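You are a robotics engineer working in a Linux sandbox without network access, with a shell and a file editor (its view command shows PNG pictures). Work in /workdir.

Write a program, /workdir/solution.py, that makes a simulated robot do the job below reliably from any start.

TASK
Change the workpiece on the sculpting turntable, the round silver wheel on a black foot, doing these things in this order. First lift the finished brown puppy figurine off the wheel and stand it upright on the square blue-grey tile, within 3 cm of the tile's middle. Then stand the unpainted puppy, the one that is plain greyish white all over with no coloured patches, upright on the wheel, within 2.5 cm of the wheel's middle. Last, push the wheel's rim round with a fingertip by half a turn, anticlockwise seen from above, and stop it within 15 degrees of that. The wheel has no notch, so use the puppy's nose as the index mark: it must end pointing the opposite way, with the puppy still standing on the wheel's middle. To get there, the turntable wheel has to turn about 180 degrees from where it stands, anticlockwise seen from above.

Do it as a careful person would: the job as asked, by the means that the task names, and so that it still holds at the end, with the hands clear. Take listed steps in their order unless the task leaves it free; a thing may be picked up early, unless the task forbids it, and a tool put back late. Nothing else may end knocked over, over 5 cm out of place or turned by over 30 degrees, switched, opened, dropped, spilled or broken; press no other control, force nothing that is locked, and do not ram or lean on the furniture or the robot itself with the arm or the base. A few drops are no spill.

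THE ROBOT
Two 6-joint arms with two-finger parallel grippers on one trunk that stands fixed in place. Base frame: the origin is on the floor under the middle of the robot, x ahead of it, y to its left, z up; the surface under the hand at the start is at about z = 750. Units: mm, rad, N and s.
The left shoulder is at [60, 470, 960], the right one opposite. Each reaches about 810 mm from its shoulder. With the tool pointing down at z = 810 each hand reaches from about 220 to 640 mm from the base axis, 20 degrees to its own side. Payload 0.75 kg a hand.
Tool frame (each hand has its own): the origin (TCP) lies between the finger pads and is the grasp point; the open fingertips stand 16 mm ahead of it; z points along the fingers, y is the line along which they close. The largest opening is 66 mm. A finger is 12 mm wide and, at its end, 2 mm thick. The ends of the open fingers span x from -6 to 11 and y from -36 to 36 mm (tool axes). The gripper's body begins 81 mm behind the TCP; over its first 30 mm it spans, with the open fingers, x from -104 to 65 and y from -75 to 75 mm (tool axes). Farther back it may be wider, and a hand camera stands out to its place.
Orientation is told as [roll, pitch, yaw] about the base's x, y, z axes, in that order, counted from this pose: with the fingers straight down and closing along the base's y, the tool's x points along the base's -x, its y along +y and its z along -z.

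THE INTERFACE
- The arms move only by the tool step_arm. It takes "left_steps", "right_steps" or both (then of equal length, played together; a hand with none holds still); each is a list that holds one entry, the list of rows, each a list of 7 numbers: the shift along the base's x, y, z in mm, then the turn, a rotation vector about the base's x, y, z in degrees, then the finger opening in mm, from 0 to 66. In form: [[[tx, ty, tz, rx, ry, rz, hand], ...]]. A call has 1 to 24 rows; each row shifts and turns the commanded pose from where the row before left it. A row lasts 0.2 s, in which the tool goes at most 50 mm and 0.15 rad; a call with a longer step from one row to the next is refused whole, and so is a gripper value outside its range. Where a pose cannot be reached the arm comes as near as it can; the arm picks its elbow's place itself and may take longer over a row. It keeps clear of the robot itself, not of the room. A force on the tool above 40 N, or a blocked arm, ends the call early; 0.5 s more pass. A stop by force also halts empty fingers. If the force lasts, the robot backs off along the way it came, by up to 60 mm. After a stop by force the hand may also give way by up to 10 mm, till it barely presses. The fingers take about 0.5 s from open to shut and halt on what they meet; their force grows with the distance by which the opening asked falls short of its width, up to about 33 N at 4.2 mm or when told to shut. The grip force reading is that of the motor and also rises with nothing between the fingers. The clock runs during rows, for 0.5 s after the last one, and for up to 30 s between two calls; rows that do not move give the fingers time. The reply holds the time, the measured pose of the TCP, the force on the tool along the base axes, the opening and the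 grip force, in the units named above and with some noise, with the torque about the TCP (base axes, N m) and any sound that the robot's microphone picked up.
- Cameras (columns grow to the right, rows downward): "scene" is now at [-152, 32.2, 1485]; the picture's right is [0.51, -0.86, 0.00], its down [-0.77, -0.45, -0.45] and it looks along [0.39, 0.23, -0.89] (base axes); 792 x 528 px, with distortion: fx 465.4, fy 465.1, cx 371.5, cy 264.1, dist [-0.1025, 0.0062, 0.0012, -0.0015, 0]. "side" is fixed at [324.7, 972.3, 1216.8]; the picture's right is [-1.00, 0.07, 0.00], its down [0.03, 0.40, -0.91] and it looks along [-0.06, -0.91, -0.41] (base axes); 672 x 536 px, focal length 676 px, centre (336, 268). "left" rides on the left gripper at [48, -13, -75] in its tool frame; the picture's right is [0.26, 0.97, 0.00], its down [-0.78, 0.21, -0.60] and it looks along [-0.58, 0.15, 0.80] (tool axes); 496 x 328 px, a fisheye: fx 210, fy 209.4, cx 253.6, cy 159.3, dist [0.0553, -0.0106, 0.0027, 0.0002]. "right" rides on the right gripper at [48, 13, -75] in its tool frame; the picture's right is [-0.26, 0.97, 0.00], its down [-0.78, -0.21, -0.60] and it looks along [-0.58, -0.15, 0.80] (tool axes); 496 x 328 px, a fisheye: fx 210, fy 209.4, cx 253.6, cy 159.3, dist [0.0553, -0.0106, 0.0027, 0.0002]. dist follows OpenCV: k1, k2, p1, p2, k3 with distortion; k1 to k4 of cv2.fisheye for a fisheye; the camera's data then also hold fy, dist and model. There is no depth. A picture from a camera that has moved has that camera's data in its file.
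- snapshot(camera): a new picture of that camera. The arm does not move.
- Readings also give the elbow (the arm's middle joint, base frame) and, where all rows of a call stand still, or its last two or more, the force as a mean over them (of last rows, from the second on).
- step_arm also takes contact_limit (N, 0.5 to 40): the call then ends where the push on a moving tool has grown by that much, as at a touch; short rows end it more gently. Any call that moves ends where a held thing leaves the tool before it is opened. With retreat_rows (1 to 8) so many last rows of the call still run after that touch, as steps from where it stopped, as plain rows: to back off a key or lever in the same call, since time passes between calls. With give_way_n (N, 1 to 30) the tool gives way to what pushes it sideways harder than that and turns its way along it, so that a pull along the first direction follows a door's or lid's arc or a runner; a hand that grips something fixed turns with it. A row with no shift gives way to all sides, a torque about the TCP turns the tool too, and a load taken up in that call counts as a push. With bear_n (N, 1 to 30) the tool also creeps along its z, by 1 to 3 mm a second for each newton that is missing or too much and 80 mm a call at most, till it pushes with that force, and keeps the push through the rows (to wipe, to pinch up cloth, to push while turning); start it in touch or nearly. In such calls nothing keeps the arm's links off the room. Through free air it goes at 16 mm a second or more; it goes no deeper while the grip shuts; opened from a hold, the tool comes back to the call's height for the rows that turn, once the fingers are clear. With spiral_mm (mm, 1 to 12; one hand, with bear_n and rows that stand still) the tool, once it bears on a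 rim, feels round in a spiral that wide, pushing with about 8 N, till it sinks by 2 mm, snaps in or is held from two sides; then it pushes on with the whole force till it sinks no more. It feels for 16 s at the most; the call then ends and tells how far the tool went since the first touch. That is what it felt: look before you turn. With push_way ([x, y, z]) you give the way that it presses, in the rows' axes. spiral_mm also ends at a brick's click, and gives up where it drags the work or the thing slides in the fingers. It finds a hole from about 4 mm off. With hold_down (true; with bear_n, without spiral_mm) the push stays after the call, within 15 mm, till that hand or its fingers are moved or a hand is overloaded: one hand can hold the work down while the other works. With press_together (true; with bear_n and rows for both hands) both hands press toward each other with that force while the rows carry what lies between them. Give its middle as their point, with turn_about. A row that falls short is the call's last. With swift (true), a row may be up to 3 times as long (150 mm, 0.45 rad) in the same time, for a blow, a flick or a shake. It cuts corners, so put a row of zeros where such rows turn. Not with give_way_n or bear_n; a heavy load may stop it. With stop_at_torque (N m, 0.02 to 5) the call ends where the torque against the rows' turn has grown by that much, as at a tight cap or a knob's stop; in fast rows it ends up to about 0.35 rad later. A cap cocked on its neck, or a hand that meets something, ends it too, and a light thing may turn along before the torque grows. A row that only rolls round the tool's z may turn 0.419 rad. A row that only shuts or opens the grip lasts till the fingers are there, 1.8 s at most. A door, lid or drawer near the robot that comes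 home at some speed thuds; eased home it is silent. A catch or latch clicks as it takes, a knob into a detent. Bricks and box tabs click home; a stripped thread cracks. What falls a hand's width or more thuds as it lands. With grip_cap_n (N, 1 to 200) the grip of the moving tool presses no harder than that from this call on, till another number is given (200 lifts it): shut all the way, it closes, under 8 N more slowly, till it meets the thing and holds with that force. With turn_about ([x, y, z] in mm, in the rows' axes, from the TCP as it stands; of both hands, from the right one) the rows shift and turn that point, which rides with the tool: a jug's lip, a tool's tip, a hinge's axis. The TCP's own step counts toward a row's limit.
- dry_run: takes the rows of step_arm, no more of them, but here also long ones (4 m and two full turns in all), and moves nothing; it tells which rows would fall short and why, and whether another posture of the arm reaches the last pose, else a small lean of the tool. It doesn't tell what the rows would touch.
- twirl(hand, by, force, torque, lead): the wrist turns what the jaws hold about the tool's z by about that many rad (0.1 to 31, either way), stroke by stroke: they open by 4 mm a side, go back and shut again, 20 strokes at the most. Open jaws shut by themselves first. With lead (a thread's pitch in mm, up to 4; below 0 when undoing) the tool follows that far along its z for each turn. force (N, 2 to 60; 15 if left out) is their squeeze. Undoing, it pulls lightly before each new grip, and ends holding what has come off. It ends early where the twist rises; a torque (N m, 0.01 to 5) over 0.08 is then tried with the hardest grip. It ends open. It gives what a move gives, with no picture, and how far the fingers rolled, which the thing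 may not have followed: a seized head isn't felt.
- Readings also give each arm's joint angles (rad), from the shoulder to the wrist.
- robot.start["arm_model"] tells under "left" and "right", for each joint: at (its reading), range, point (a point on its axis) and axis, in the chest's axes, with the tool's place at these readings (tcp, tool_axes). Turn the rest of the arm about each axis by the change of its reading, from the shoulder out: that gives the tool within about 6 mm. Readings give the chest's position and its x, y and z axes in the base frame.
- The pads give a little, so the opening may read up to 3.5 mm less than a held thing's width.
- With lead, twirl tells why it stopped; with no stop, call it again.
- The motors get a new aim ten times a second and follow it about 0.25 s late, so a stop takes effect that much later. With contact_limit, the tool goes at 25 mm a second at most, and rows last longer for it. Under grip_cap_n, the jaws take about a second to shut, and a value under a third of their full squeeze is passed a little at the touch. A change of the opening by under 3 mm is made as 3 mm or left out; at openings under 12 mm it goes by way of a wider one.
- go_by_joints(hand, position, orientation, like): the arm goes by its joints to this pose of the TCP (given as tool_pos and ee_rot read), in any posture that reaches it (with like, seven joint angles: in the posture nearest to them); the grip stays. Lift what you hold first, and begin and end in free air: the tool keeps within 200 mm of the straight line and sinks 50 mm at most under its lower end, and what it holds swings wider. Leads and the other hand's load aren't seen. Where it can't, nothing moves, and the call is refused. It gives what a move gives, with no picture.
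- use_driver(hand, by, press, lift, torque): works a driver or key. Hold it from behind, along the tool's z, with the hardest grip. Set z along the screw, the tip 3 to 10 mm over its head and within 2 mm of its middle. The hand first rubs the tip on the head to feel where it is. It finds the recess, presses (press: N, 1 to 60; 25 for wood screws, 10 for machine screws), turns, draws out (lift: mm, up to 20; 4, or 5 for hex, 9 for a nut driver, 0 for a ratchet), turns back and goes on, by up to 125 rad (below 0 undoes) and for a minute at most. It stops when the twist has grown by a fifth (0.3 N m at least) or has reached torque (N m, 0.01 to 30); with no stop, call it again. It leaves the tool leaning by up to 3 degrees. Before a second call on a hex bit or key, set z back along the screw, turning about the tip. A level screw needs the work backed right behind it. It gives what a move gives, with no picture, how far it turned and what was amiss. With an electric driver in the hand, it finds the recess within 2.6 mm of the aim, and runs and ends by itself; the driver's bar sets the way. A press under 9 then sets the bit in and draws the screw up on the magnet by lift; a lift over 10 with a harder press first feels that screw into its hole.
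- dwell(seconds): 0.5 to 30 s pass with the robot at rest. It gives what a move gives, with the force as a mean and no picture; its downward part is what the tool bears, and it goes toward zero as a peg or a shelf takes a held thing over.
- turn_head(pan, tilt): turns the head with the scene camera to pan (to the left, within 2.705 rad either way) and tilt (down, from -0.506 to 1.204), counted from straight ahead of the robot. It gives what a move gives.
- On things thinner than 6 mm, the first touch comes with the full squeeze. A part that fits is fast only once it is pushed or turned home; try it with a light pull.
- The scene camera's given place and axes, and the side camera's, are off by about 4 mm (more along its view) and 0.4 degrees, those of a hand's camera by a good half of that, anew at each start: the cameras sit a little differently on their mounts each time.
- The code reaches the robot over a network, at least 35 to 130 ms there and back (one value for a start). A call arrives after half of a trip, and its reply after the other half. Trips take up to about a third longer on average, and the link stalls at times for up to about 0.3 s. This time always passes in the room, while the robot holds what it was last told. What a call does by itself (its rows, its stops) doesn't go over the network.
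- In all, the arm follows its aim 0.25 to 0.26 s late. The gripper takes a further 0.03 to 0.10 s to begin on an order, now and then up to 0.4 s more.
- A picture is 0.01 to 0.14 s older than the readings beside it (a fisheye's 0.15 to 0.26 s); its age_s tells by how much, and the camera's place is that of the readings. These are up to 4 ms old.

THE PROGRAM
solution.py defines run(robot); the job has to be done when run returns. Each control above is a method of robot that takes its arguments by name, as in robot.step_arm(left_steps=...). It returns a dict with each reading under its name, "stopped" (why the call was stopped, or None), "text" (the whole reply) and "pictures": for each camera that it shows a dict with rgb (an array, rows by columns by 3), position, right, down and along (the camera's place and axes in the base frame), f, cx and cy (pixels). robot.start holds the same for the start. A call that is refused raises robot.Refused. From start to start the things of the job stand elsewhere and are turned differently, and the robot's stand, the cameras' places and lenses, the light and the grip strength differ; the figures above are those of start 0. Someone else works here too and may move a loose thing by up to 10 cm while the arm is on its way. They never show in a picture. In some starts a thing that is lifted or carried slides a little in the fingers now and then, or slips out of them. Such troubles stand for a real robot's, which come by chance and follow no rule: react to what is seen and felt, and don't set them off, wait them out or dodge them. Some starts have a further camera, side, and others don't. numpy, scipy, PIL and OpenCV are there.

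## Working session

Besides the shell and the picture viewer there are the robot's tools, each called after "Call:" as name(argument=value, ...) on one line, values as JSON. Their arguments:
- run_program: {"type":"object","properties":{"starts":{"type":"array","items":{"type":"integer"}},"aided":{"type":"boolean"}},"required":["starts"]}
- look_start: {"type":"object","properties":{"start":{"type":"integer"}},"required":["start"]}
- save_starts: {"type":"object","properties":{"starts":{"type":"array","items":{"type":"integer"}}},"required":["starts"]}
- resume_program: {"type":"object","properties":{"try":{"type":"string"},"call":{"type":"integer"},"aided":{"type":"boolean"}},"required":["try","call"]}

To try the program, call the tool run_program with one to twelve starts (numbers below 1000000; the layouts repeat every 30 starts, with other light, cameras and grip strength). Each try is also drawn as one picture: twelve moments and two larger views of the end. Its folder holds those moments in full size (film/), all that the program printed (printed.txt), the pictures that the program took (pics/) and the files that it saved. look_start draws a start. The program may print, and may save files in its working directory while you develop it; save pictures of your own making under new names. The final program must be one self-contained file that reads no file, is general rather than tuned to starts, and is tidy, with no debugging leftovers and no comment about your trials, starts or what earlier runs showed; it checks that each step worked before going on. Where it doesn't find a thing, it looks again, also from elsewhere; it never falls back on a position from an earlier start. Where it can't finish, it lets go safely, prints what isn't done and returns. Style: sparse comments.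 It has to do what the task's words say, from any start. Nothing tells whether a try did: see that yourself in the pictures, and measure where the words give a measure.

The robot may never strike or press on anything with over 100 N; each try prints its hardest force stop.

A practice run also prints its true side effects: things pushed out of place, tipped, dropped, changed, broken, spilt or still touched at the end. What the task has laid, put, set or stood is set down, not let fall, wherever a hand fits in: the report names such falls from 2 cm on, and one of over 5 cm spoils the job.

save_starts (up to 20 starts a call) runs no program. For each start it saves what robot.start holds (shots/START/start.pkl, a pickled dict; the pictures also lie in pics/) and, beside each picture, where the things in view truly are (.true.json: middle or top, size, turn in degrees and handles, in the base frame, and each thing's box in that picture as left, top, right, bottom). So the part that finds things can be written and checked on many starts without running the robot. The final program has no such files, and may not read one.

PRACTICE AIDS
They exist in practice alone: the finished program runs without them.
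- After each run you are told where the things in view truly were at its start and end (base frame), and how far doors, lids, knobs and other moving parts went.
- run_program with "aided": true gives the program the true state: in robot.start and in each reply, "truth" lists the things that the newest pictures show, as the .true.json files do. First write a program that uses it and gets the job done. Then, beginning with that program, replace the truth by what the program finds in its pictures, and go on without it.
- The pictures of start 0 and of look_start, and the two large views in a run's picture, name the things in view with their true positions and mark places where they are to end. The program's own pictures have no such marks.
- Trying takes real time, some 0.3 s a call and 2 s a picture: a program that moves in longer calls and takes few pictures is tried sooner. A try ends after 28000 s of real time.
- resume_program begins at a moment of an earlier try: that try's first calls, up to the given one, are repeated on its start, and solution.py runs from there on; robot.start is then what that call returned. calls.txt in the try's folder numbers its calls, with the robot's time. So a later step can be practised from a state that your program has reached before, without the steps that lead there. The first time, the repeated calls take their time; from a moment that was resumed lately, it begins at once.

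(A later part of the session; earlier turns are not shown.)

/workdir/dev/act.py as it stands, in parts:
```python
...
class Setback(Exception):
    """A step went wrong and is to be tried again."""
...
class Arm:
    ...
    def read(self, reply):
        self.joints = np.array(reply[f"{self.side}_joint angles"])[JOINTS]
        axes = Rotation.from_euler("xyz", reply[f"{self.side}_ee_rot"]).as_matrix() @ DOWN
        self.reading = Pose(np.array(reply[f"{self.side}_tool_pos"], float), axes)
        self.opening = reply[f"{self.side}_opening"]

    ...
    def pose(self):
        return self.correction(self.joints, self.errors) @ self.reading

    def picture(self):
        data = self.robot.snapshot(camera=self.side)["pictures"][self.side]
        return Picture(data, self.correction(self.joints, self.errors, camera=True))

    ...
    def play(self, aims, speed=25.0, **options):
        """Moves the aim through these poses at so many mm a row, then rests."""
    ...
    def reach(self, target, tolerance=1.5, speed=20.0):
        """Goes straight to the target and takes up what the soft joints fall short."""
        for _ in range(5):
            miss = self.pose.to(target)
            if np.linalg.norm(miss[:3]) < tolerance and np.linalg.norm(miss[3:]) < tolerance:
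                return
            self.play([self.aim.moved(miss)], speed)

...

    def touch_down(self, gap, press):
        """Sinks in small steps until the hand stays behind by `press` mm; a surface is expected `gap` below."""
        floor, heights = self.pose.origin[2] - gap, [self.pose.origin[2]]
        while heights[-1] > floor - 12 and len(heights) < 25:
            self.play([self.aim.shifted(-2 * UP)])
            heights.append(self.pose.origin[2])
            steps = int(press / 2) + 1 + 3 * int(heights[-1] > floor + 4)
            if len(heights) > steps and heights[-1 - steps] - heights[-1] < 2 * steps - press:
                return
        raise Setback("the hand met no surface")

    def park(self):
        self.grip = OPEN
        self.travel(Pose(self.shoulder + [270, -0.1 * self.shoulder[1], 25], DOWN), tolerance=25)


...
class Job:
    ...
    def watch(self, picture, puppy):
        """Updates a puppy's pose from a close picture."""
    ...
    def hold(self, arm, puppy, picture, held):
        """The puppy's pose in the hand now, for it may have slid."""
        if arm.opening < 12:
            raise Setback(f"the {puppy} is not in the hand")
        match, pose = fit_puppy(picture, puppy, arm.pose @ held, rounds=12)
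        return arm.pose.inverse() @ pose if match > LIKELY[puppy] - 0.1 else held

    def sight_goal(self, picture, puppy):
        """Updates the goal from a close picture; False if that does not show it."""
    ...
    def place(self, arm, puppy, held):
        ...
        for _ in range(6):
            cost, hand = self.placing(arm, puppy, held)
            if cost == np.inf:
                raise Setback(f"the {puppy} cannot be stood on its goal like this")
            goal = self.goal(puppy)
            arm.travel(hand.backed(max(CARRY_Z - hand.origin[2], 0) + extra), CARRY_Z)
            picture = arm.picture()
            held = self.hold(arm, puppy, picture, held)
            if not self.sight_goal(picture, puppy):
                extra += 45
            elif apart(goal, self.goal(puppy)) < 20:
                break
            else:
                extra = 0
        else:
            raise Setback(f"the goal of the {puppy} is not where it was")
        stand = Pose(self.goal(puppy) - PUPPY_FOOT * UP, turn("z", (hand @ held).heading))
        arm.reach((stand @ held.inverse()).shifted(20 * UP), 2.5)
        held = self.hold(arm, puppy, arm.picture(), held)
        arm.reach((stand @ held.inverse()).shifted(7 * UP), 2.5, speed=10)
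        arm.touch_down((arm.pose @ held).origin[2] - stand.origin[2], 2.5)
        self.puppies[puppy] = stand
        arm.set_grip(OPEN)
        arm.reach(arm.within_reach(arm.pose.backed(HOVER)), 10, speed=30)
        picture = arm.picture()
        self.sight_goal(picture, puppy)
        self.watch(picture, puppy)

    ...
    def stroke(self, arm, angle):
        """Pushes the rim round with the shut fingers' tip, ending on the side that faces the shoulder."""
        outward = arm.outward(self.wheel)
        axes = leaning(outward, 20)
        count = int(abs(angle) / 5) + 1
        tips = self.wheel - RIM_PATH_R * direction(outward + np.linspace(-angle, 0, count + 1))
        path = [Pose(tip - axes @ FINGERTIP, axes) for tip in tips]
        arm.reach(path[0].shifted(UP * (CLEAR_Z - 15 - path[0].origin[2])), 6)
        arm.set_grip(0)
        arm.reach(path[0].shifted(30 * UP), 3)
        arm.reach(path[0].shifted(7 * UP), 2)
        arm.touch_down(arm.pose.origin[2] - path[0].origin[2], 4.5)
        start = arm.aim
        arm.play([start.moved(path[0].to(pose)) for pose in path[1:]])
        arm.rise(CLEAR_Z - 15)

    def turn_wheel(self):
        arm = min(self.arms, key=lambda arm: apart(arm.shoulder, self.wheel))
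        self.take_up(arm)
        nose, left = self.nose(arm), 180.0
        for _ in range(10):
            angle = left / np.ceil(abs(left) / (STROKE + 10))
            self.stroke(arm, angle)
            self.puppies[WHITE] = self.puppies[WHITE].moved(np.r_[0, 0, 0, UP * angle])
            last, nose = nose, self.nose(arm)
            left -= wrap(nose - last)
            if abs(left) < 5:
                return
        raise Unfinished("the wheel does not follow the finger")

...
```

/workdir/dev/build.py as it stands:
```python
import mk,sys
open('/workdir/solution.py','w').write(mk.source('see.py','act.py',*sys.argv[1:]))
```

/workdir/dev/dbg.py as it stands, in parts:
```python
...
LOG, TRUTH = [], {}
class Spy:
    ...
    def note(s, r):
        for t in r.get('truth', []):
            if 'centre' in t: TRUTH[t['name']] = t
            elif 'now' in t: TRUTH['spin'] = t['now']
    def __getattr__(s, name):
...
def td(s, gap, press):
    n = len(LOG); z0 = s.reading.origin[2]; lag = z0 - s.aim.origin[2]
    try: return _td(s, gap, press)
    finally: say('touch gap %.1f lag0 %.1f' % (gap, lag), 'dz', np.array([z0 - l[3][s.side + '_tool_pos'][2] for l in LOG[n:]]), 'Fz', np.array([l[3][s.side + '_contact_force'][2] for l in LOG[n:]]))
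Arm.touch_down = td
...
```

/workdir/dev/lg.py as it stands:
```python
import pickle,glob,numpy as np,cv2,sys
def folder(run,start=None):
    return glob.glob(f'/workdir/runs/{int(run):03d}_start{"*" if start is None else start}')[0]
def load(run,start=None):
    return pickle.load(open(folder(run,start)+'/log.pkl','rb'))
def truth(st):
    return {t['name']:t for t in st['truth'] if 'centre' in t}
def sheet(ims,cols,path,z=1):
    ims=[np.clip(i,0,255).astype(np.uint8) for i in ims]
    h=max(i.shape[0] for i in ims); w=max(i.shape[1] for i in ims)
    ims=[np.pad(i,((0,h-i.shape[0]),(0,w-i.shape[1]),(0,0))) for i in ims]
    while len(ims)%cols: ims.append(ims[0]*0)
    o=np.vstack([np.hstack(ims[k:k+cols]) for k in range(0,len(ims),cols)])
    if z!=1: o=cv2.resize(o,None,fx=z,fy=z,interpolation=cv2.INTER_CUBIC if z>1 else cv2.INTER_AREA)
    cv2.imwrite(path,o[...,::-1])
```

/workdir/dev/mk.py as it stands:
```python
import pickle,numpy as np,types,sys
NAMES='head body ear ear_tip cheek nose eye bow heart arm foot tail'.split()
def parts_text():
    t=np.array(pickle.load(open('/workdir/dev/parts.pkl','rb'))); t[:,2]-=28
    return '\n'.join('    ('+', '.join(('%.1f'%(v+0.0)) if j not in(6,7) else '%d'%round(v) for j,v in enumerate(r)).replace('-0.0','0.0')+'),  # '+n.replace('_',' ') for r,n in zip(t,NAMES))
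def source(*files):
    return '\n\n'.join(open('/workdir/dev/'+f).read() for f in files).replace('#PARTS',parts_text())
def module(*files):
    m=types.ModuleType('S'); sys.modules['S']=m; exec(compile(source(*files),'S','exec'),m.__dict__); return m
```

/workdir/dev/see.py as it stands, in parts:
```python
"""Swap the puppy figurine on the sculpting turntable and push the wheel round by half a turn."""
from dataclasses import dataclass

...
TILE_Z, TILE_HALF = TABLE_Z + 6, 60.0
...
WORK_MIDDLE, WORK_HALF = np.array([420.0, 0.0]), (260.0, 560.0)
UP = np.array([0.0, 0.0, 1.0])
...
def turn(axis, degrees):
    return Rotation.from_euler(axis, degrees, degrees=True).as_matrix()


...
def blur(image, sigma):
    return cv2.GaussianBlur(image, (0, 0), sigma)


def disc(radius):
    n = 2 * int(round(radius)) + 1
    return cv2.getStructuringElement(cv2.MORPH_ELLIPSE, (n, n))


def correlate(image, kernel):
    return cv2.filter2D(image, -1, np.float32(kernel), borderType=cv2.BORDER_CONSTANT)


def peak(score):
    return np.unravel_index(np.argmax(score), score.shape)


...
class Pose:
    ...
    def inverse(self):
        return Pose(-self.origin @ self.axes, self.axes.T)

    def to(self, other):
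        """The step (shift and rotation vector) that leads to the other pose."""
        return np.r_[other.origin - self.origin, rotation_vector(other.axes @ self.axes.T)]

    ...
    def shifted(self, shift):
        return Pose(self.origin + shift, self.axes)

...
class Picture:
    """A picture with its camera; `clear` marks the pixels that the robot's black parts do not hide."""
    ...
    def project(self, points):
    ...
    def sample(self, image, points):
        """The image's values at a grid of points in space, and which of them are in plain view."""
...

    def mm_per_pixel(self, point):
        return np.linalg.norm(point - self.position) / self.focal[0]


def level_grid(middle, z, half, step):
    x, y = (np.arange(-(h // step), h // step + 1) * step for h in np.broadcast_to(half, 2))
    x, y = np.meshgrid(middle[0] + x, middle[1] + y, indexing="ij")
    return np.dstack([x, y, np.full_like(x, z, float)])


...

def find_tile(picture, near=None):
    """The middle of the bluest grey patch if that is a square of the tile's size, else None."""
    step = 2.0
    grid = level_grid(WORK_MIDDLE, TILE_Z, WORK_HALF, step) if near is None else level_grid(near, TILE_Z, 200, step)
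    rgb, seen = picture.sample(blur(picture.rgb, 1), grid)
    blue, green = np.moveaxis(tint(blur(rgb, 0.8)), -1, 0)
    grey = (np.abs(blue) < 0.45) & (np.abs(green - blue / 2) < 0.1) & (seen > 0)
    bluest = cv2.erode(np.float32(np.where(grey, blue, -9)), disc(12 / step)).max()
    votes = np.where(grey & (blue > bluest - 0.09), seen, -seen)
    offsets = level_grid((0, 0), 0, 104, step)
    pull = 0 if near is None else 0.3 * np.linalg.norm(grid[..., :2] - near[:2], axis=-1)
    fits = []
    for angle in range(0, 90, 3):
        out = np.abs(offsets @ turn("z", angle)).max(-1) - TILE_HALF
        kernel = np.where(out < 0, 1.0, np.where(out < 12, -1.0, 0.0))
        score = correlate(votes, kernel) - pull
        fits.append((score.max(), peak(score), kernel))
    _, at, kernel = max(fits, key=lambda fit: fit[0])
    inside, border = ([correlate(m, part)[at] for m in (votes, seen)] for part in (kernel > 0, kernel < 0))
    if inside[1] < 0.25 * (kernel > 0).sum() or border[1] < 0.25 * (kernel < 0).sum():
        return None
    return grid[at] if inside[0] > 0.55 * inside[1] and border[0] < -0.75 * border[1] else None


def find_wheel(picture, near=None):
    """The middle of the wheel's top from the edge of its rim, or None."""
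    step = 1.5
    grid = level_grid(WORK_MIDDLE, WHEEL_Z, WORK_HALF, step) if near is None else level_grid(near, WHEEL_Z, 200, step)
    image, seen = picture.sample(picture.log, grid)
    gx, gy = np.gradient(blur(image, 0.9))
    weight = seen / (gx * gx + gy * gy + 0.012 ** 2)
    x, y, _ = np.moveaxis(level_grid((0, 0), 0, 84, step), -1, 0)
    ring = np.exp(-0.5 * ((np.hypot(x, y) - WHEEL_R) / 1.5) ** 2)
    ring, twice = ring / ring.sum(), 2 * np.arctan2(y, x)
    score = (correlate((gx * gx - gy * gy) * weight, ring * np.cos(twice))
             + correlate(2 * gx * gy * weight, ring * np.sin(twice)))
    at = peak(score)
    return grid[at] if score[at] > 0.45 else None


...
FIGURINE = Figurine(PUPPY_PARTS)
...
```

View /workdir/runs/006_start3/film.png

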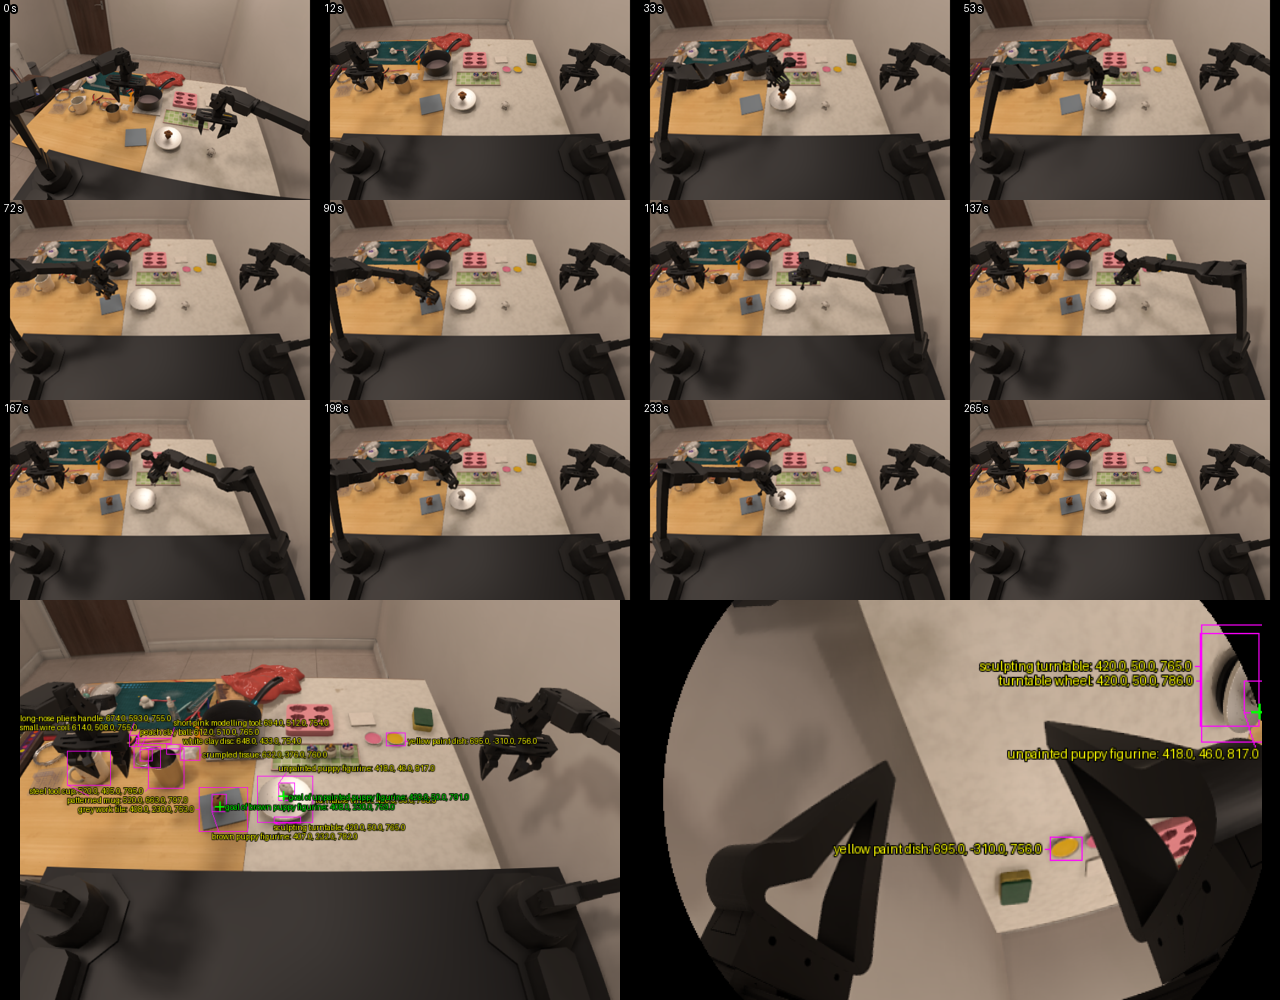

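```bash
cd /workdir; head -22 runs/006_start3/printed.txt; cd dev; python -c "
from lg import *
st,log=load(6,3); r=[l[3] for l in log if l[0]=='snapshot'][-1]; print([t for t in r['truth'] if 'wheel' in t['name']])"
```

```text
[5] survey wheel err [ 1.5 -3.5  0. ] tile err [-4. -6.  0.] spin None 
      brown puppy true [418.0, 50.0, 817.0] tilt 0 err [ 2.1 -4.3 -0.4] dh 0.8 mytilt 0.0 
      unpainted puppy true [383.0, -182.0, 776.0] tilt 0 err [ 1.6 -4.9 -0.4] dh 1.0 mytilt 0.0
[5] plan left [419.6  45.2 824.9] yaw -89 lean 10 54
[23] cal left 7 [ 0.  -0.1 -0.1 -0.4  1.  -0.  -3.1 -0.2  2.7 -0.2 -0.1  0. ] 1.5 wheel err [-1.6  0.2  0. ] tile err [-4. -6.  0.] spin None
[27] watch b m 0.91 true [418.0, 50.0, 817.0] tilt 0 err [-2.6  1.1 -0.4] dh -0.5 mytilt 0.0
[27] plan left [414.9  50.6 824.9] yaw -90 lean 10 54
[33] watch b m 0.87 true [418.0, 50.0, 817.0] tilt 0 err [-1.9  0.5 -0.4] dh 0.3 mytilt 0.0
[39] watch b m 0.85 true [418.0, 50.0, 817.0] tilt 0 err [-2.  -0.3 -0.4] dh 0.5 mytilt 0.0
[46] hold b m 0.90 open 24.5 chg [ 2.9 -1.  -2.2  2.1 -0.7  1.7] true [417.0, 51.0, 862.0] tilt 3 err [-2.6  2.5  1.5] dh 0.2 mytilt 3.0
[48] hold b m 0.77 open 24.5 chg [-0.3  0.3  0.9 -0.3 -1.2 -0.6] true [392.0, 227.0, 851.0] tilt 2 err [-2.   1.   0.7] dh 1.1 mytilt 0.4
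[48] goal False wheel err [-1.6  0.2  0. ] tile err [-4. -6.  0.] spin None
[51] hold b m 0.72 open 24.5 chg [-0.7  0.6 -0.6  0.   0.3 -1.4] true [393.0, 229.0, 899.0] tilt 1 err [-2.   1.1  0.8] dh 1.8 mytilt 0.1
[51] goal False wheel err [-1.6  0.2  0. ] tile err [-4. -6.  0.] spin None
[53] hold b m 0.72 open 24.5 chg [ 0.1 -0.2  0.7 -0.1  0.7 -0.5] true [386.0, 230.0, 938.0] tilt 2 err [-2.   1.6  0.9] dh 2.6 mytilt 1.2
[53] goal True wheel err [-1.6  0.2  0. ] tile err [-6.  2.  0.] spin None
[57] hold b m 0.72 open 24.5 chg [ 0.  -0.5 -0.1 -0.3 -1.6  2.1] true [404.0, 231.0, 800.0] tilt 1 err [-1.8  0.5  0.4] dh 0.7 mytilt 1.7
[64] touch gap 8.9 lag0 3.3 dz [1.9 4.  5.7 7.4 8.  8. ] Fz [ 3.7  4.8  5.4  5.6  8.  10.1]
[68] goal False wheel err [-1.6  0.2  0. ] tile err [-6.  2.  0.] spin None
[68] watch b m 0.90 true [407.0, 232.0, 782.0] tilt 0 err [-1.4 -0.  -0.4] dh -0.6 mytilt 0.0
[68] plan right [ 385.6 -186.4  784.1] yaw 56 lean 20 54
[94] cal right 7 [-0.3  0.1 -0.4  1.3 -0.5  2.   0.8 -1.3 -2.5 -0.6 -0.3  0. ] 1.8 wheel err [0.9 4.7 0. ] tile err [-6.  2.  0.] spin None
[{'name': 'turntable wheel', 'centre': [420.0, 50.0, 786.0], 'handles': [[348.0, 59.0, 786.0]], 'moves': 'turns', 'axis': [0.0, 0.0, 1.0], 'pivot': [420.0, 50.0, 786.0], 'now': 173.6, 'shut_open': [0.0, 360.0]}]
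```

```bash
cd /workdir/dev; python - <<'E'
from lg import *
st,log=load(6,3)
sheet([log[j-1][3]['pictures'][log[j-1][2]['camera']]['rgb'] for j in (48,51,53,68,119,121,133,139)],4,'a.png',0.8)
for j in range(139,159):
    n,t,k,r=log[j]
    if n=='step_arm': a=np.array(k['left_steps'][0]); print(j+1,len(a),a.sum(0)[:6].round(1),r['left_tool_pos'],r['left_contact_force'],r['left_opening'])
print([[t['now'] for t in l[3]['truth'] if 'now' in t and 'wheel' in t['name']] for l in log if l[0]=='snapshot'])
E
sed -i "s/            elif 'now' in t: TRUTH\['spin'\] = t\['now'\]/            if 'now' in t and 'wheel' in t['name']: TRUTH['spin'] = t['now']/" dbg.py
```

```text
140 3 [ 34.8  42.1 -13.4   0.3   0.2  -0.3] [444.4, 102.9, 885.7] [2.2, -3.1, 6.8] 66.0
141 1 [-2.   6.8 -4.7  0.6  0.5  0.2] [441.9, 109.7, 878.4] [4.3, -4.0, 5.0] 66.0
142 3 [0. 0. 0. 0. 0. 0.] [441.8, 111.0, 877.3] [-3.6, 2.5, 0.8] 0.0
143 2 [  0.7  -1.2 -39.9  -0.2  -0.4   0.2] [443.3, 110.2, 841.9] [2.3, -2.7, 6.1] 0.0
144 1 [-0.8 -0.3 -4.5  0.3  0.2  0.1] [442.5, 111.2, 834.3] [-4.1, 5.5, 3.4] 0.0
145 1 [ 0.  -1.2  3.1 -0.1 -0.3 -0. ] [441.7, 111.9, 834.0] [-1.7, 2.8, 2.1] 0.0
146 1 [ 0.8 -2.   3.4 -0.3 -0.5 -0. ] [442.3, 111.3, 834.2] [-4.7, 6.1, -0.3] 0.0
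147 1 [ 0.2 -1.4  3.2 -0.  -0.2 -0. ] [442.0, 110.8, 834.3] [-7.8, 6.8, -2.6] 0.0
148 1 [  0.5  -0.9 -19.9  -0.3  -0.1  -0.1] [445.1, 107.7, 825.6] [-0.4, 3.0, 5.0] 0.0
149 1 [ -2.6   2.3 -11.2   0.2   0.6  -0.2] [443.0, 106.5, 815.5] [2.6, -2.8, 6.5] 0.0
150 1 [-0.5  3.6 -1.1  0.5  0.3  0.4] [441.1, 109.0, 812.8] [2.8, -4.1, 3.4] 0.0
151 1 [ 1.4  1.1  1.6  0.2 -0.1  0.1] [442.1, 110.8, 812.2] [2.1, -4.0, -0.2] 0.0
152 1 [ 0.4 -0.7  2.2  0.1 -0.1 -0.1] [441.1, 113.5, 811.2] [-8.4, 7.8, 0.0] 0.0
153 1 [ 0.  0. -2.  0.  0.  0.] [441.1, 113.5, 811.2] [-3.7, 3.2, 1.8] 0.0
154 1 [ 0.  0. -2.  0.  0.  0.] [441.6, 113.1, 811.4] [0.4, 0.6, 4.2] 0.0
155 1 [ 0.  0. -2.  0.  0.  0.] [441.5, 112.6, 810.6] [-3.1, 3.4, 5.5] 0.0
156 13 [-64.9 -12.    0.    0.    0.    0. ] [380.2, 99.1, 810.4] [4.9, -6.7, 5.9] 0.0
157 3 [ 0.   0.  80.6  0.   0.   0. ] [374.1, 104.7, 871.3] [-1.3, 2.3, -9.4] 0.0
158 1 [ 0.   0.  19.5  0.   0.   0. ] [374.7, 103.9, 891.4] [-0.6, 1.2, -9.3] 0.0
159 4 [ 25.  -32.5  -4.7  -1.    0.7  -0.4] [400.5, 68.8, 903.5] [-11.6, 13.6, -1.1] 65.8
[[0.0], [0.0], [0.0], [0.0], [0.0], [0.0], [0.0], [0.0], [0.0], [0.0], [0.0], [-1.8], [-1.8], [-1.8], [-1.8], [-1.8], [-1.8], [-1.8], [-1.8], [-1.8], [-1.8], [-1.8], [-1.8], [-1.8], [-1.8], [-1.8], [-1.8], [-1.8], [-1.8], [-1.8], [-1.6], [-1.6], [54.1], [112.1], [173.6]]
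```

View /workdir/dev/a.png

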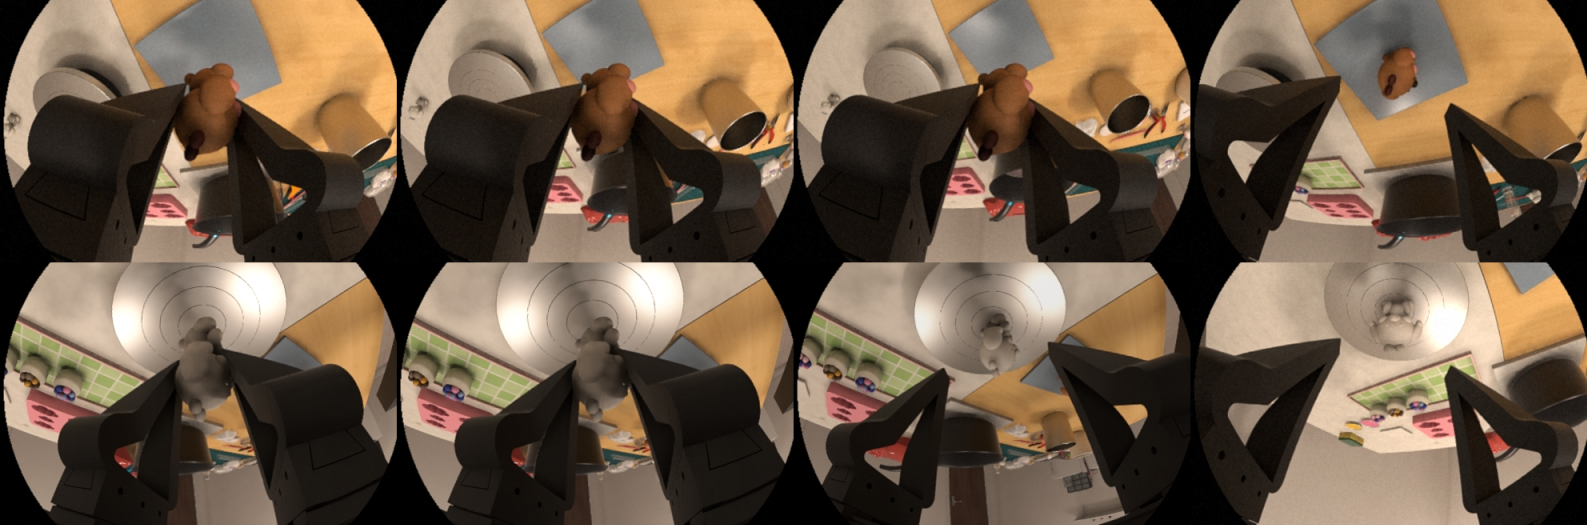

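```bash
cd /workdir/dev; python - <<'E'
s=open('see.py').read()
a=s.index('def find_tile'); b=s.index('def find_wheel')
s=s[:a]+'''def find_tile(picture, near=None):
    """The middle of the bluest grey patch if that is a square of the tile's size, else None."""
    step = 2.0
    grid = level_grid(WORK_MIDDLE, TILE_Z, WORK_HALF, step) if near is None else level_grid(near, TILE_Z, 220, step)
    tints, seen = picture.sample(picture.tint, grid)
    blue, green = np.moveaxis(blur(tints, 0.8), -1, 0)
    grey = (np.abs(blue) < 0.45) & (np.abs(green - blue / 2) < 0.1) & (seen > 0)
    bluest = cv2.erode(np.float32(np.where(grey, blue, -9)), disc(12 / step)).max()
    pull = 0 if near is None else 0.3 * np.linalg.norm(grid[..., :2] - near[:2], axis=-1)
    offsets = level_grid((0, 0), 0, 104, step)
    fits = []
    for angle in range(0, 90, 3):
        out = np.abs(offsets @ turn("z", angle)).max(-1) - TILE_HALF
        kernel = np.where(out < 0, 1.0, np.where(out < 12, -1.0, 0.0))
        for margin in (0.08, 0.14, 0.22):
            votes = np.where(grey & (blue > bluest - margin), seen, -seen)
            score = correlate(votes, kernel) - pull
            fits.append((score.max(), peak(score), kernel, votes))
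    _, at, kernel, votes = max(fits, key=lambda fit: fit[0])
    inside, border = ([correlate(m, part)[at] for m in (votes, seen)] for part in (kernel > 0, kernel < 0))
    if inside[1] < 0.25 * (kernel > 0).sum() or border[1] < 0.25 * (kernel < 0).sum():
        return None
    return grid[at] if inside[0] > 0.45 * inside[1] and border[0] < -0.65 * border[1] else None


'''+s[b:]
open('see.py','w').write(s)
s=open('act.py').read()
a=s.index('    def touch_down'); b=s.index('    def park')
s=s[:a]+'''    def touch_down(self, floor, press):
        """Sinks in small steps until the hand, near the height `floor`, stays behind its aim by `press` more."""
        behind = -np.inf
        for _ in range(30):
            height = self.pose.origin[2]
            self.play([self.aim.shifted(-2 * UP)])
            sunk = height - self.pose.origin[2]
            behind = 0 if sunk > 0.9 else behind + 2 - sunk
            if behind > press + 6 * (height > floor + 5):
                return
            if height < floor - 12:
                break
        raise Setback("the hand met no surface")

'''+s[b:]
s=s.replace('''        arm.reach((stand @ held.inverse()).shifted(20 * UP), 2.5)
        held = self.hold(arm, puppy, arm.picture(), held)
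        arm.reach((stand @ held.inverse()).shifted(7 * UP), 2.5, speed=10)
        arm.touch_down((arm.pose @ held).origin[2] - stand.origin[2], 2.5)
''','''        arm.reach((stand @ held.inverse()).shifted(22 * UP), 3)
        held = self.hold(arm, puppy, arm.picture(), held)
        hand = stand @ held.inverse()
        arm.reach(hand.shifted(13 * UP), 3, speed=10)
        arm.touch_down(hand.origin[2], 2.5)
''')
s=s.replace('''        arm.reach(path[0].shifted(30 * UP), 3)
        arm.reach(path[0].shifted(7 * UP), 2)
        arm.touch_down(arm.pose.origin[2] - path[0].origin[2], 4.5)
''','''        arm.reach(path[0].shifted(14 * UP), 2.5)
        arm.touch_down(path[0].origin[2], 4.5)
''')
s=s.replace("            self.stroke(arm, angle)\n","            self.stroke(arm, angle + 4 * np.sign(angle))\n")
s=s.replace('''            miss = self.pose.to(target)
            if np.linalg.norm(miss[:3])''','''            miss = self.pose.to(target)
            if 0 < miss[2] < 3:
                miss[2] = 0
            if np.linalg.norm(miss[:3])''')
open('act.py','w').write(s)
s=open('dbg.py').read()
s=s.replace("n = len(LOG); z0 = s.reading.origin[2];","gp = s.pose.origin[2] - gap; n = len(LOG); z0 = s.reading.origin[2];").replace("% (gap, lag)","% (gp, lag)")
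open('dbg.py','w').write(s)
E
cat > t11.py <<'E'
import os; os.environ['OMP_NUM_THREADS']='1'; os.environ['OPENBLAS_NUM_THREADS']='1'
import pickle,mk,numpy as np,time,json,cv2
from lg import *
S=mk.module('see.py'); np.set_printoptions(precision=1,suppress=True,linewidth=170)
st,log=load(6,3)
for j in (48,51,53,57,68):
    t0=time.time(); print(j,S.find_tile(S.Picture(log[j-1][3]['pictures']['left']),np.array([400.,220,756])),time.time()-t0)
for i in range(20):
    st=pickle.load(open(f'../shots/{i}/start.pkl','rb')); T=json.load(open(f'../shots/{i}/pics/000_scene.true.json'))
    T={t['name']:t for t in (T.get('things',T) if isinstance(T,dict) else T) if 'centre' in t}
    f=S.find_tile(S.Picture(st['pictures']['scene'])); print(i,None if f is None else f-T['grey work tile']['centre'],end='; ')
E
python t11.py; python build.py dbg.py
```

```text
48 None 0.2731056213378906
51 [404. 228. 756.] 0.25402402877807617
53 [404. 228. 756.] 0.25206780433654785
57 [406. 228. 756.] 0.25284624099731445
68 [406. 228. 756.] 0.24953150749206543
0 [11. 12.  3.]; 1 [-3. -9.  3.]; 2 [ 8. -2.  3.]; 3 [ 0. -6.  3.]; 4 [-1.  2.  3.]; 5 [ 3. -5.  3.]; 6 [ 4. -6.  3.]; 7 [ 4. -2.  3.]; 8 [-3.  0.  3.]; 9 [2. 1. 3.]; 10 [-8. -4.  3.]; 11 [1. 6. 3.]; 12 [3. 7. 3.]; 13 [ -4. -14.   3.]; 14 [-8.  2.  3.]; 15 [ -5. -10.   3.]; 16 [ 4. -3.  3.]; 17 [8. 1. 3.]; 18 [ 4. -6.  3.]; 19 [-1.  4.  3.]; 
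```

```bash
cd /workdir/dev; cat > t12.py <<'E'
import pickle,mk,numpy as np,time,json,cv2
from lg import *
S=mk.module('see.py')
st,log=load(6,3); ims=[]
for j in (48,51,68):
    P=S.Picture(log[j-1][3]['pictures']['left']); g=S.level_grid(np.array([400.,220]),756,140,1.0); t,seen=P.sample(P.tint,g); rgb,_=P.sample(P.rgb,g)
    ims+=[rgb*seen[...,None],cv2.applyColorMap(np.uint8(np.clip((t[...,0]+.8)*255,0,255)),cv2.COLORMAP_JET)[...,::-1]*seen[...,None],cv2.applyColorMap(np.uint8(np.clip((t[...,1]-t[...,0]/2)*600+128,0,255)),cv2.COLORMAP_JET)[...,::-1]*seen[...,None]]
    print(np.round(t[100:200:10,90:210:15,0],2))
sheet(ims,3,'a.png')
E
python t12.py | head -12
```

```text
[[-0.43 -0.03 -0.02 -0.01  0.   -0.02 -0.03 -0.05]
 [-0.03 -0.04 -0.03  0.   -0.   -0.   -0.02 -0.04]
 [-0.03 -0.03 -0.04 -0.02 -0.02 -0.01 -0.03 -0.04]
 [-0.03 -0.04 -0.04 -0.03 -0.02 -0.02 -0.03 -0.03]
 [-0.04 -0.04 -0.05 -0.04 -0.03 -0.04 -0.04 -0.04]
 [-0.08 -0.05 -0.06 -0.13 -0.72 -0.09 -0.03 -0.04]
 [-0.41 -0.04 -1.35 -1.38 -1.16 -1.09 -0.03 -0.02]
 [-0.49 -0.44 -1.28 -1.2  -1.14 -0.73 -0.03 -0.01]
 [-0.5  -0.48 -1.25 -1.13 -1.09 -0.85 -0.02 -0.02]
 [-0.58 -1.24 -1.13 -1.1  -1.11 -1.07 -0.03 -0.05]]
[[-0.32 -0.05 -0.06 -0.02 -0.   -0.01 -0.02 -0.18]
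 [-0.03 -0.04 -0.06 -0.02 -0.02 -0.01 -0.02 -0.03]
```

View /workdir/dev/a.png

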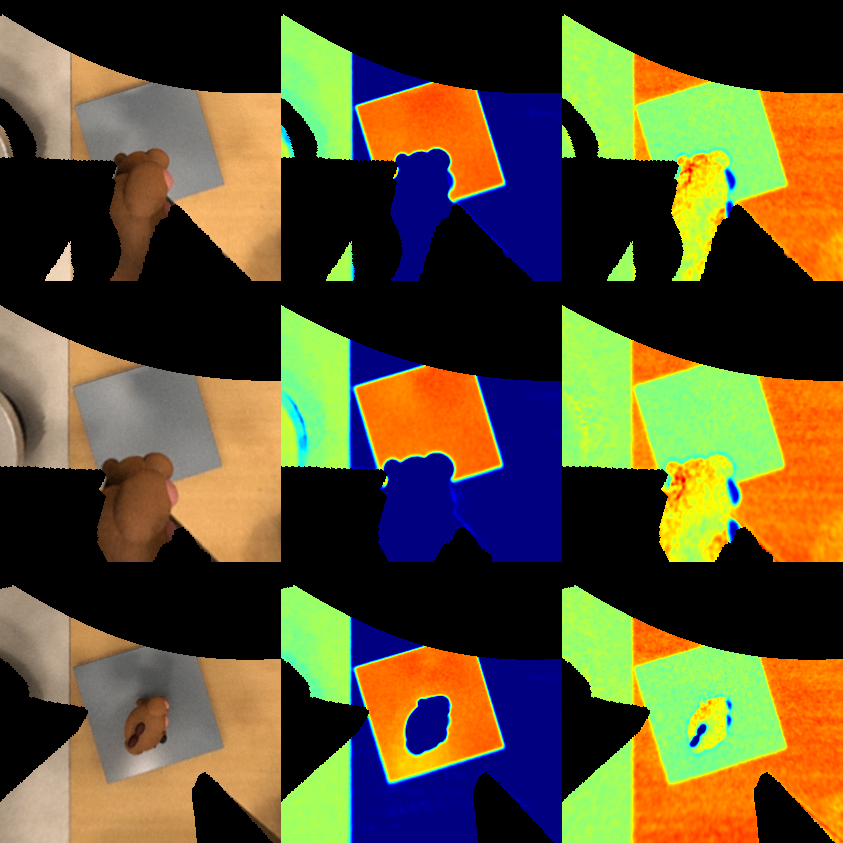

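```bash
cd /workdir/dev; python - <<'E'
s=open('see.py').read()
s=s.replace('''    def mm_per_pixel(self, point):''','''    def without(self, points):
        """The picture with the outline of these points masked."""
        other = copy(self)
        other.clear = cv2.fillConvexPoly(self.clear.copy(), cv2.convexHull(np.int32(self.project(points))), 0)
        return other

    def mm_per_pixel(self, point):''')
s=s.replace("from dataclasses import dataclass","from copy import copy\nfrom dataclasses import dataclass")
s=s.replace("for margin in (0.08, 0.14, 0.22):","for margin in (0.08, 0.15):")
open('see.py','w').write(s)
s=open('act.py').read()
s=s.replace("if not self.sight_goal(picture, puppy):","if not self.sight_goal(picture.without((arm.pose @ held).at(FIGURINE.skin)), puppy):")
s=s.replace('''        self.sight_goal(picture, puppy)
        self.watch(picture, puppy)''','''        self.sight_goal(picture.without(stand.at(FIGURINE.skin)), puppy)
        self.watch(picture, puppy)''')
open('act.py','w').write(s)
E
python build.py dbg.py
```

```text
(no output)
```

Call:
run_program(starts=[0,1,2,4,5,6,7,8,9,10], aided=true)

```text
start 0: the program ran to its end; ended at 278 s after 196 calls; force stops 0; side effects: none; picture: runs/007_start0/film.png
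truly, at the start (base frame, mm): brown puppy figurine middle [368.0, 50.0, 817.0], turned 90.0 degrees; grey work tile middle [293.0, 374.0, 753.0], turned 52.0 degrees; unpainted puppy figurine middle [276.0, -108.0, 776.0], turned -67.0 degrees; sculpting turntable top [370.0, 50.0, 791.0], turned 90.0 degrees; turntable wheel middle [370.0, 50.0, 786.0], turned to 0.0 degrees (shut 0.0, open 360.0); sculpting turntable middle [370.0, 50.0, 765.0], turned 90.0 degrees; steel tool cup middle [470.0, 405.0, 795.0], turned 90.0 degrees; clay pebble pot middle [569.0, -84.0, 775.0], turned 130.0 degrees; clay flower pot middle [575.0, -140.0, 775.0], turned 90.0 degrees; clay berry pot middle [563.0, -28.0, 775.0], turned 170.0 degrees; checked drying tray middle [560.0, -40.0, 754.0], turned 90.0 degrees; black saucepan middle [705.0, 179.0, 817.0], turned -36.0 degrees; crumpled tissue middle [582.0, 376.0, 760.0]; white tile middle [638.0, 222.0, 755.0], turned 93.0 degrees; pink paint dish middle [645.0, -235.0, 756.0], turned 90.0 degrees; white clay disc middle [598.0, 433.0, 754.0]
truly, at the end (base frame, mm): brown puppy figurine middle [303.0, 364.0, 782.0], turned 179.0 degrees; grey work tile middle [293.0, 374.0, 753.0], turned 52.0 degrees; unpainted puppy figurine middle [365.0, 50.0, 817.0], turned 32.0 degrees; sculpting turntable top [369.0, 51.0, 791.0], turned -104.0 degrees; turntable wheel middle [369.0, 51.0, 786.0], turned to 166.1 degrees (shut 0.0, open 360.0); steel tool cup middle [470.0, 405.0, 795.0], turned 90.0 degrees; peach clay ball middle [562.0, 510.0, 765.0]; crumpled tissue middle [582.0, 376.0, 760.0]; small wire coil middle [564.0, 508.0, 755.0], turned 90.0 degrees; patterned mug middle [470.0, 663.0, 797.0], turned 150.0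 degrees; white clay disc middle [598.0, 433.0, 754.0]; short pink modelling tool middle [644.0, 512.0, 754.0], turned 96.0 degrees; yellow paint dish middle [645.0, -310.0, 756.0], turned 90.0 degrees; long-nose pliers handle middle [624.0, 593.0, 755.0], turned to -0.0 degrees (shut 0.0, open 14.0); white tile middle [638.0, 222.0, 755.0], turned 93.0 degrees; sculpting turntable middle [369.0, 51.0, 765.0], turned 90.0 degrees
truly, parts that move: turntable wheel turns from 0 (shut) to 360 (open) degrees: 0 at the start, -19.9 to 166.1 on the way, 166.1 at the end; long-nose pliers handle turns from 0 (shut) to 14 (open) degrees: -0 at the start, -0 to -0 on the way, -0 at the end
[ 0.1  9.6 -0.4] dh 0.7 mytilt 0.0
[61] plan right [ 285.6 -103.3  784.1] yaw 115 lean 20 54
[89] cal right 7 [-1.6 -0.1 -0.4  1.9  3.3  0.6  4.7 -2.7 -1.2 -0.2 -0.1  0. ] 3.7 wheel err [-4.6 -3.7  0. ] tile err [-1.  8.  0.] spin 0.5
[95] watch u m 0.71 true [276.0, -108.0, 776.0] tilt 0 err [-1.2 -2.2 -0.4] dh 0.4 mytilt 0.0
[95] plan right [ 274.9 -109.3  784. ] yaw 113 lean 15 54
[99] watch u m 0.67 true [276.0, -108.0, 776.0] tilt 0 err [-3.  -5.1 -0.4] dh -0.5 mytilt 0.0
[101] watch u m 0.33 true [276.0, -108.0, 776.0] tilt 0 err [-1.8 -6.7 -0.4] dh -0.5 mytilt 0.0
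[105] hold u m 0.72 open 24.3 chg [-5.1 -0.8 -0.3  3.8 -1.5 -6. ] true [270.0, -113.0, 848.0] tilt 4 err [-1.7 -3.3  0.3] dh -1.4 mytilt 3.4
[111] hold u m 0.62 open 23.9 chg [ 1.  -0.  -1.2 -0.7 -0.9 -0.5] true [362.0, 44.0, 852.0] tilt 2 err [-2.8 -6.   0.3] dh -2.6 mytilt 1.0
[111] goal True wheel err [-2.4 -5.9  2. ] tile err [-1.  8.  0.] spin 0.5
[114] hold u m 0.63 open 23.9 chg [-0.3  0.6 -0.2 -0.9 -1.4 -2.6] true [369.0, 51.0, 842.0] tilt 1 err [-2.3 -6.1  0.9] dh -0.7 mytilt 1.6
[126] touch gap 12.3 lag0 2.9 dz [ 1.5  2.4  3.5  3.6  5.7  9.   9.4 11.9 13.5 13.6 13.8] Fz [2.2 2.8 2.9 6.  5.9 5.1 5.5 5.4 6.6 7.3 9.5]
[130] goal True wheel err [-2.  -4.8  8.8] tile err [-1.  8.  0.] spin -14.6
[130] watch u m 0.67 true [374.0, 51.0, 817.0] tilt 0 err [-2.3 -5.2  8.4] dh -0.1 mytilt 0.0
[136] goal True wheel err [ 7.7 11.6 -0.8] tile err [-1.  8.  0.] spin -14.6
[136] watch u m 0.78 true [374.0, 51.0, 817.0] tilt 0 err [ 7.5 11.4 -1.2] dh 0.4 mytilt 0.0
[150] touch gap 13.0 lag0 5.4 dz [2.2 5.  6.8 7.8 7.7 7.9 7.8 7.8 7.8 7.9] Fz [ 6.1  6.3  5.5  6.5  8.4 10.5 12.3 13.9 14.  16.9]
[153] stroke 64.0
[156] goal True wheel err [ 7.5 12.6 -2.2] tile err [-1.  8.  0.] spin 44.7
[156] watch u m 0.65 true [371.0, 54.0, 817.0] tilt 0 err [ 7.5 12.1 -2.6] dh -0.4 mytilt 0.0
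[170] touch gap 12.6 lag0 5.1 dz [1.8 3.6 5.9 6.1 6.1 6.  6.1 6.  6.2] Fz [ 5.4  6.7  5.8  9.2 10.4 11.1 14.5 15.2 16.2]
[173] stroke 64.9
[176] goal True wheel err [ 8.3 11.5  0.5] tile err [-1.  8.  0.] spin 104.4
[176] watch u m 0.62 true [367.0, 54.0, 817.0] tilt 0 err [ 7.9 10.9  0.1] dh 1.0 mytilt 0.0
[188] touch gap 13.7 lag0 5.4 dz [ 2.6  4.5  6.9  8.1  9.8  9.8 10.   9.9] Fz [ 6.7  6.9  5.6  5.8  7.7  8.9  9.5 11.8]
[191] stroke 65.4
[195] goal True wheel err [ 6.5 13.5 -0.6] tile err [-1.  8.  0.] spin 166.1
[195] watch u m 0.70 true [365.0, 50.0, 817.0] tilt 0 err [ 6.5 13.1 -1. ] dh 0.8 mytilt 0.0
[196] cpu 35

start 1: the program ran to its end; ended at 272 s after 188 calls; force stops 0; side effects: none; picture: runs/007_start1/film.png
truly, at the start (base frame, mm): brown puppy figurine middle [418.0, -50.0, 817.0], turned 90.0 degrees; grey work tile middle [381.0, 121.0, 753.0], turned -93.0 degrees; unpainted puppy figurine middle [298.0, -178.0, 776.0], turned 161.0 degrees; sculpting turntable top [420.0, -50.0, 791.0], turned 90.0 degrees; turntable wheel middle [420.0, -50.0, 786.0], turned to 0.0 degrees (shut 0.0, open 360.0); sculpting turntable middle [420.0, -50.0, 765.0], turned 90.0 degrees; clay pebble pot middle [619.0, -184.0, 775.0], turned 130.0 degrees; clay berry pot middle [613.0, -128.0, 775.0], turned 170.0 degrees; clay flower pot middle [625.0, -240.0, 775.0], turned 90.0 degrees; checked drying tray middle [610.0, -140.0, 754.0], turned 90.0 degrees; pink paint dish middle [695.0, -335.0, 756.0], turned 90.0 degrees; steel tool cup middle [520.0, 305.0, 795.0], turned 90.0 degrees; yellow paint dish middle [695.0, -410.0, 756.0], turned 90.0 degrees
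truly, at the end (base frame, mm): brown puppy figurine middle [383.0, 123.0, 782.0], turned 61.0 degrees; grey work tile middle [380.0, 120.0, 753.0], turned -93.0 degrees; unpainted puppy figurine middle [435.0, -64.0, 817.0], turned 35.0 degrees; sculpting turntable top [419.0, -51.0, 791.0], turned -99.0 degrees; turntable wheel middle [419.0, -51.0, 786.0], turned to 171.2 degrees (shut 0.0, open 360.0); steel tool cup middle [520.0, 305.0, 795.0], turned 90.0 degrees; patterned mug middle [520.0, 564.0, 797.0], turned 150.0 degrees; peach clay ball middle [612.0, 411.0, 765.0]; small wire coil middle [614.0, 408.0, 755.0], turned 90.0 degrees; yellow clay punch middle [622.0, 478.0, 763.0], turned 90.0 degrees; red clay punch middle [627.0, 466.0, 763.0], turned 90.0 degrees; small clear box middle [625.0, 472.0, 759.0], turned 125.0 degrees; clay flower pot middle [625.0, -240.0, 775.0], turned 90.0 degrees; white clay disc middle [648.0, 333.0, 754.0]; crumpled tissue middle [632.0, 276.0, 760.0]; clay pebble pot middle [619.0, -184.0, 775.0], turned 130.0 degrees
truly, parts that move: turntable wheel turns from 0 (shut) to 360 (open) degrees: 0 at the start, -10.2 to 171.2 on the way, 171.2 at the end; long-nose pliers handle turns from 0 (shut) to 14 (open) degrees: -0 at the start, -0 to -0 on the way, -0 at the end
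-0.9 dz [-0.3  0.4  2.9  9.   9.4 11.5 12.7 12.7 12.8] Fz [5.2 5.1 3.9 3.4 5.5 5.1 6.1 7.6 8.1]
[72] goal True wheel err [-1.  -2.6  0. ] tile err [ 6. -2.  0.] spin 0.2
[72] watch b m 0.81 true [383.0, 123.0, 782.0] tilt 0 err [ 7.2 -0.6 -0.4] dh -1.4 mytilt 0.0
[72] plan right [ 298.2 -184.2  783.9] yaw -20 lean 0 54
[78] watch u m 0.70 true [298.0, -178.0, 776.0] tilt 0 err [-4.5 -0.7 -0.4] dh -0.9 mytilt 0.0
[78] plan right [ 293.3 -179.2  783.9] yaw -19 lean 0 54
[80] watch u m 0.70 true [298.0, -178.0, 776.0] tilt 0 err [-4.5 -0.6 -0.4] dh -1.3 mytilt 0.0
[82] watch u m 0.59 true [298.0, -178.0, 776.0] tilt 0 err [-5.9  0.2 -0.4] dh -0.8 mytilt 0.0
[86] hold u m 0.21 open 23.5 chg [0. 0. 0. 0. 0. 0.] true [295.0, -184.0, 853.0] tilt 8 err [-9.8  0.6 -3.6] dh -8.1 mytilt 2.0
[92] hold u m 0.32 open 23.5 chg [0. 0. 0. 0. 0. 0.] true [425.0, -45.0, 853.0] tilt 6 err [-7.1 -7.4 -2.3] dh -8.3 mytilt 0.2
[92] goal True wheel err [ 0.1 -4.3  3. ] tile err [ 6. -2.  0.] spin 0.2
[98] hold u m 0.26 open 23.5 chg [0. 0. 0. 0. 0. 0.] true [428.0, -47.0, 848.0] tilt 5 err [-7.6 -7.2 -1.7] dh -8.1 mytilt 0.4
[110] touch gap 14.1 lag0 4.3 dz [ 0.4  2.3  3.8  8.6  9.1 10.5 12.8 16.4 17.2 17.8] Fz [4.9 5.1 6.3 3.7 5.3 5.  5.1 3.4 4.8 6.6]
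[114] goal True wheel err [ 0.3 -4.   3.1] tile err [ 6. -2.  0.] spin -8.3
[114] watch u m 0.61 true [432.0, -49.0, 817.0] tilt 0 err [-0.  -3.9  2.7] dh -1.1 mytilt 0.0
[119] goal True wheel err [-0.2 -3.2  0.5] tile err [ 6. -2.  0.] spin -8.3
[119] watch u m 0.64 true [404.0, -38.0, 817.0] tilt 0 err [-0.3 -3.2  0.1] dh 0.2 mytilt 0.0
[131] touch gap 14.0 lag0 7.3 dz [1.5 4.2 6.7 9.3 9.7 9.6 9.6] Fz [6.3 5.4 5.2 5.4 7.  8.9 9.6]
[134] stroke 64.0
[141] goal True wheel err [ 0.8 -4.5  1.1] tile err [ 6. -2.  0.] spin 52.2
[141] watch u m 0.68 true [401.0, -58.0, 817.0] tilt 0 err [-0.1 -4.4  0.7] dh -0.7 mytilt 0.0
[155] touch gap 12.1 lag0 5.8 dz [0.8 2.9 6.  7.1 8.4 8.5 8.2 8.4] Fz [ 6.   5.2  4.4  5.8  7.5  8.   9.8 11.5]
[158] stroke 64.4
[162] goal True wheel err [ 0.3 -4.  -1.8] tile err [ 6. -2.  0.] spin 113.0
[162] watch u m 0.73 true [417.0, -70.0, 817.0] tilt 0 err [-1.3 -5.6 -2.2] dh 0.8 mytilt 0.0
[176] touch gap 13.4 lag0 8.0 dz [2.5 3.5 6.4 6.6 6.6 6.8 6.8 6.8 6.8] Fz [ 5.3  5.2  5.   7.6  9.4  9.5 10.1 13.5 14.8]
[179] stroke 62.3
[186] goal True wheel err [ 1.  -4.8  0.8] tile err [ 6. -2.  0.] spin 171.2
[186] watch u m 0.63 true [435.0, -64.0, 817.0] tilt 0 err [-0.3 -5.   0.4] dh -1.4 mytilt 0.0
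[188] cpu 26

start 2: the program ran to its end; ended at 268 s after 181 calls; force stops 0; side effects: none; picture: runs/007_start2/film.png
truly, at the start (base frame, mm): brown puppy figurine middle [368.0, -50.0, 817.0], turned 90.0 degrees; grey work tile middle [272.0, 140.0, 753.0], turned 39.0 degrees; unpainted puppy figurine middle [435.0, -236.0, 776.0], turned -170.0 degrees; sculpting turntable top [370.0, -50.0, 791.0], turned 90.0 degrees; turntable wheel middle [370.0, -50.0, 786.0], turned to 0.0 degrees (shut 0.0, open 360.0); sculpting turntable middle [370.0, -50.0, 765.0], turned 90.0 degrees; clay berry pot middle [563.0, -128.0, 775.0], turned 170.0 degrees; clay pebble pot middle [569.0, -184.0, 775.0], turned 130.0 degrees; checked drying tray middle [560.0, -140.0, 754.0], turned 90.0 degrees; clay flower pot middle [575.0, -240.0, 775.0], turned 90.0 degrees; steel tool cup middle [470.0, 305.0, 795.0], turned 90.0 degrees
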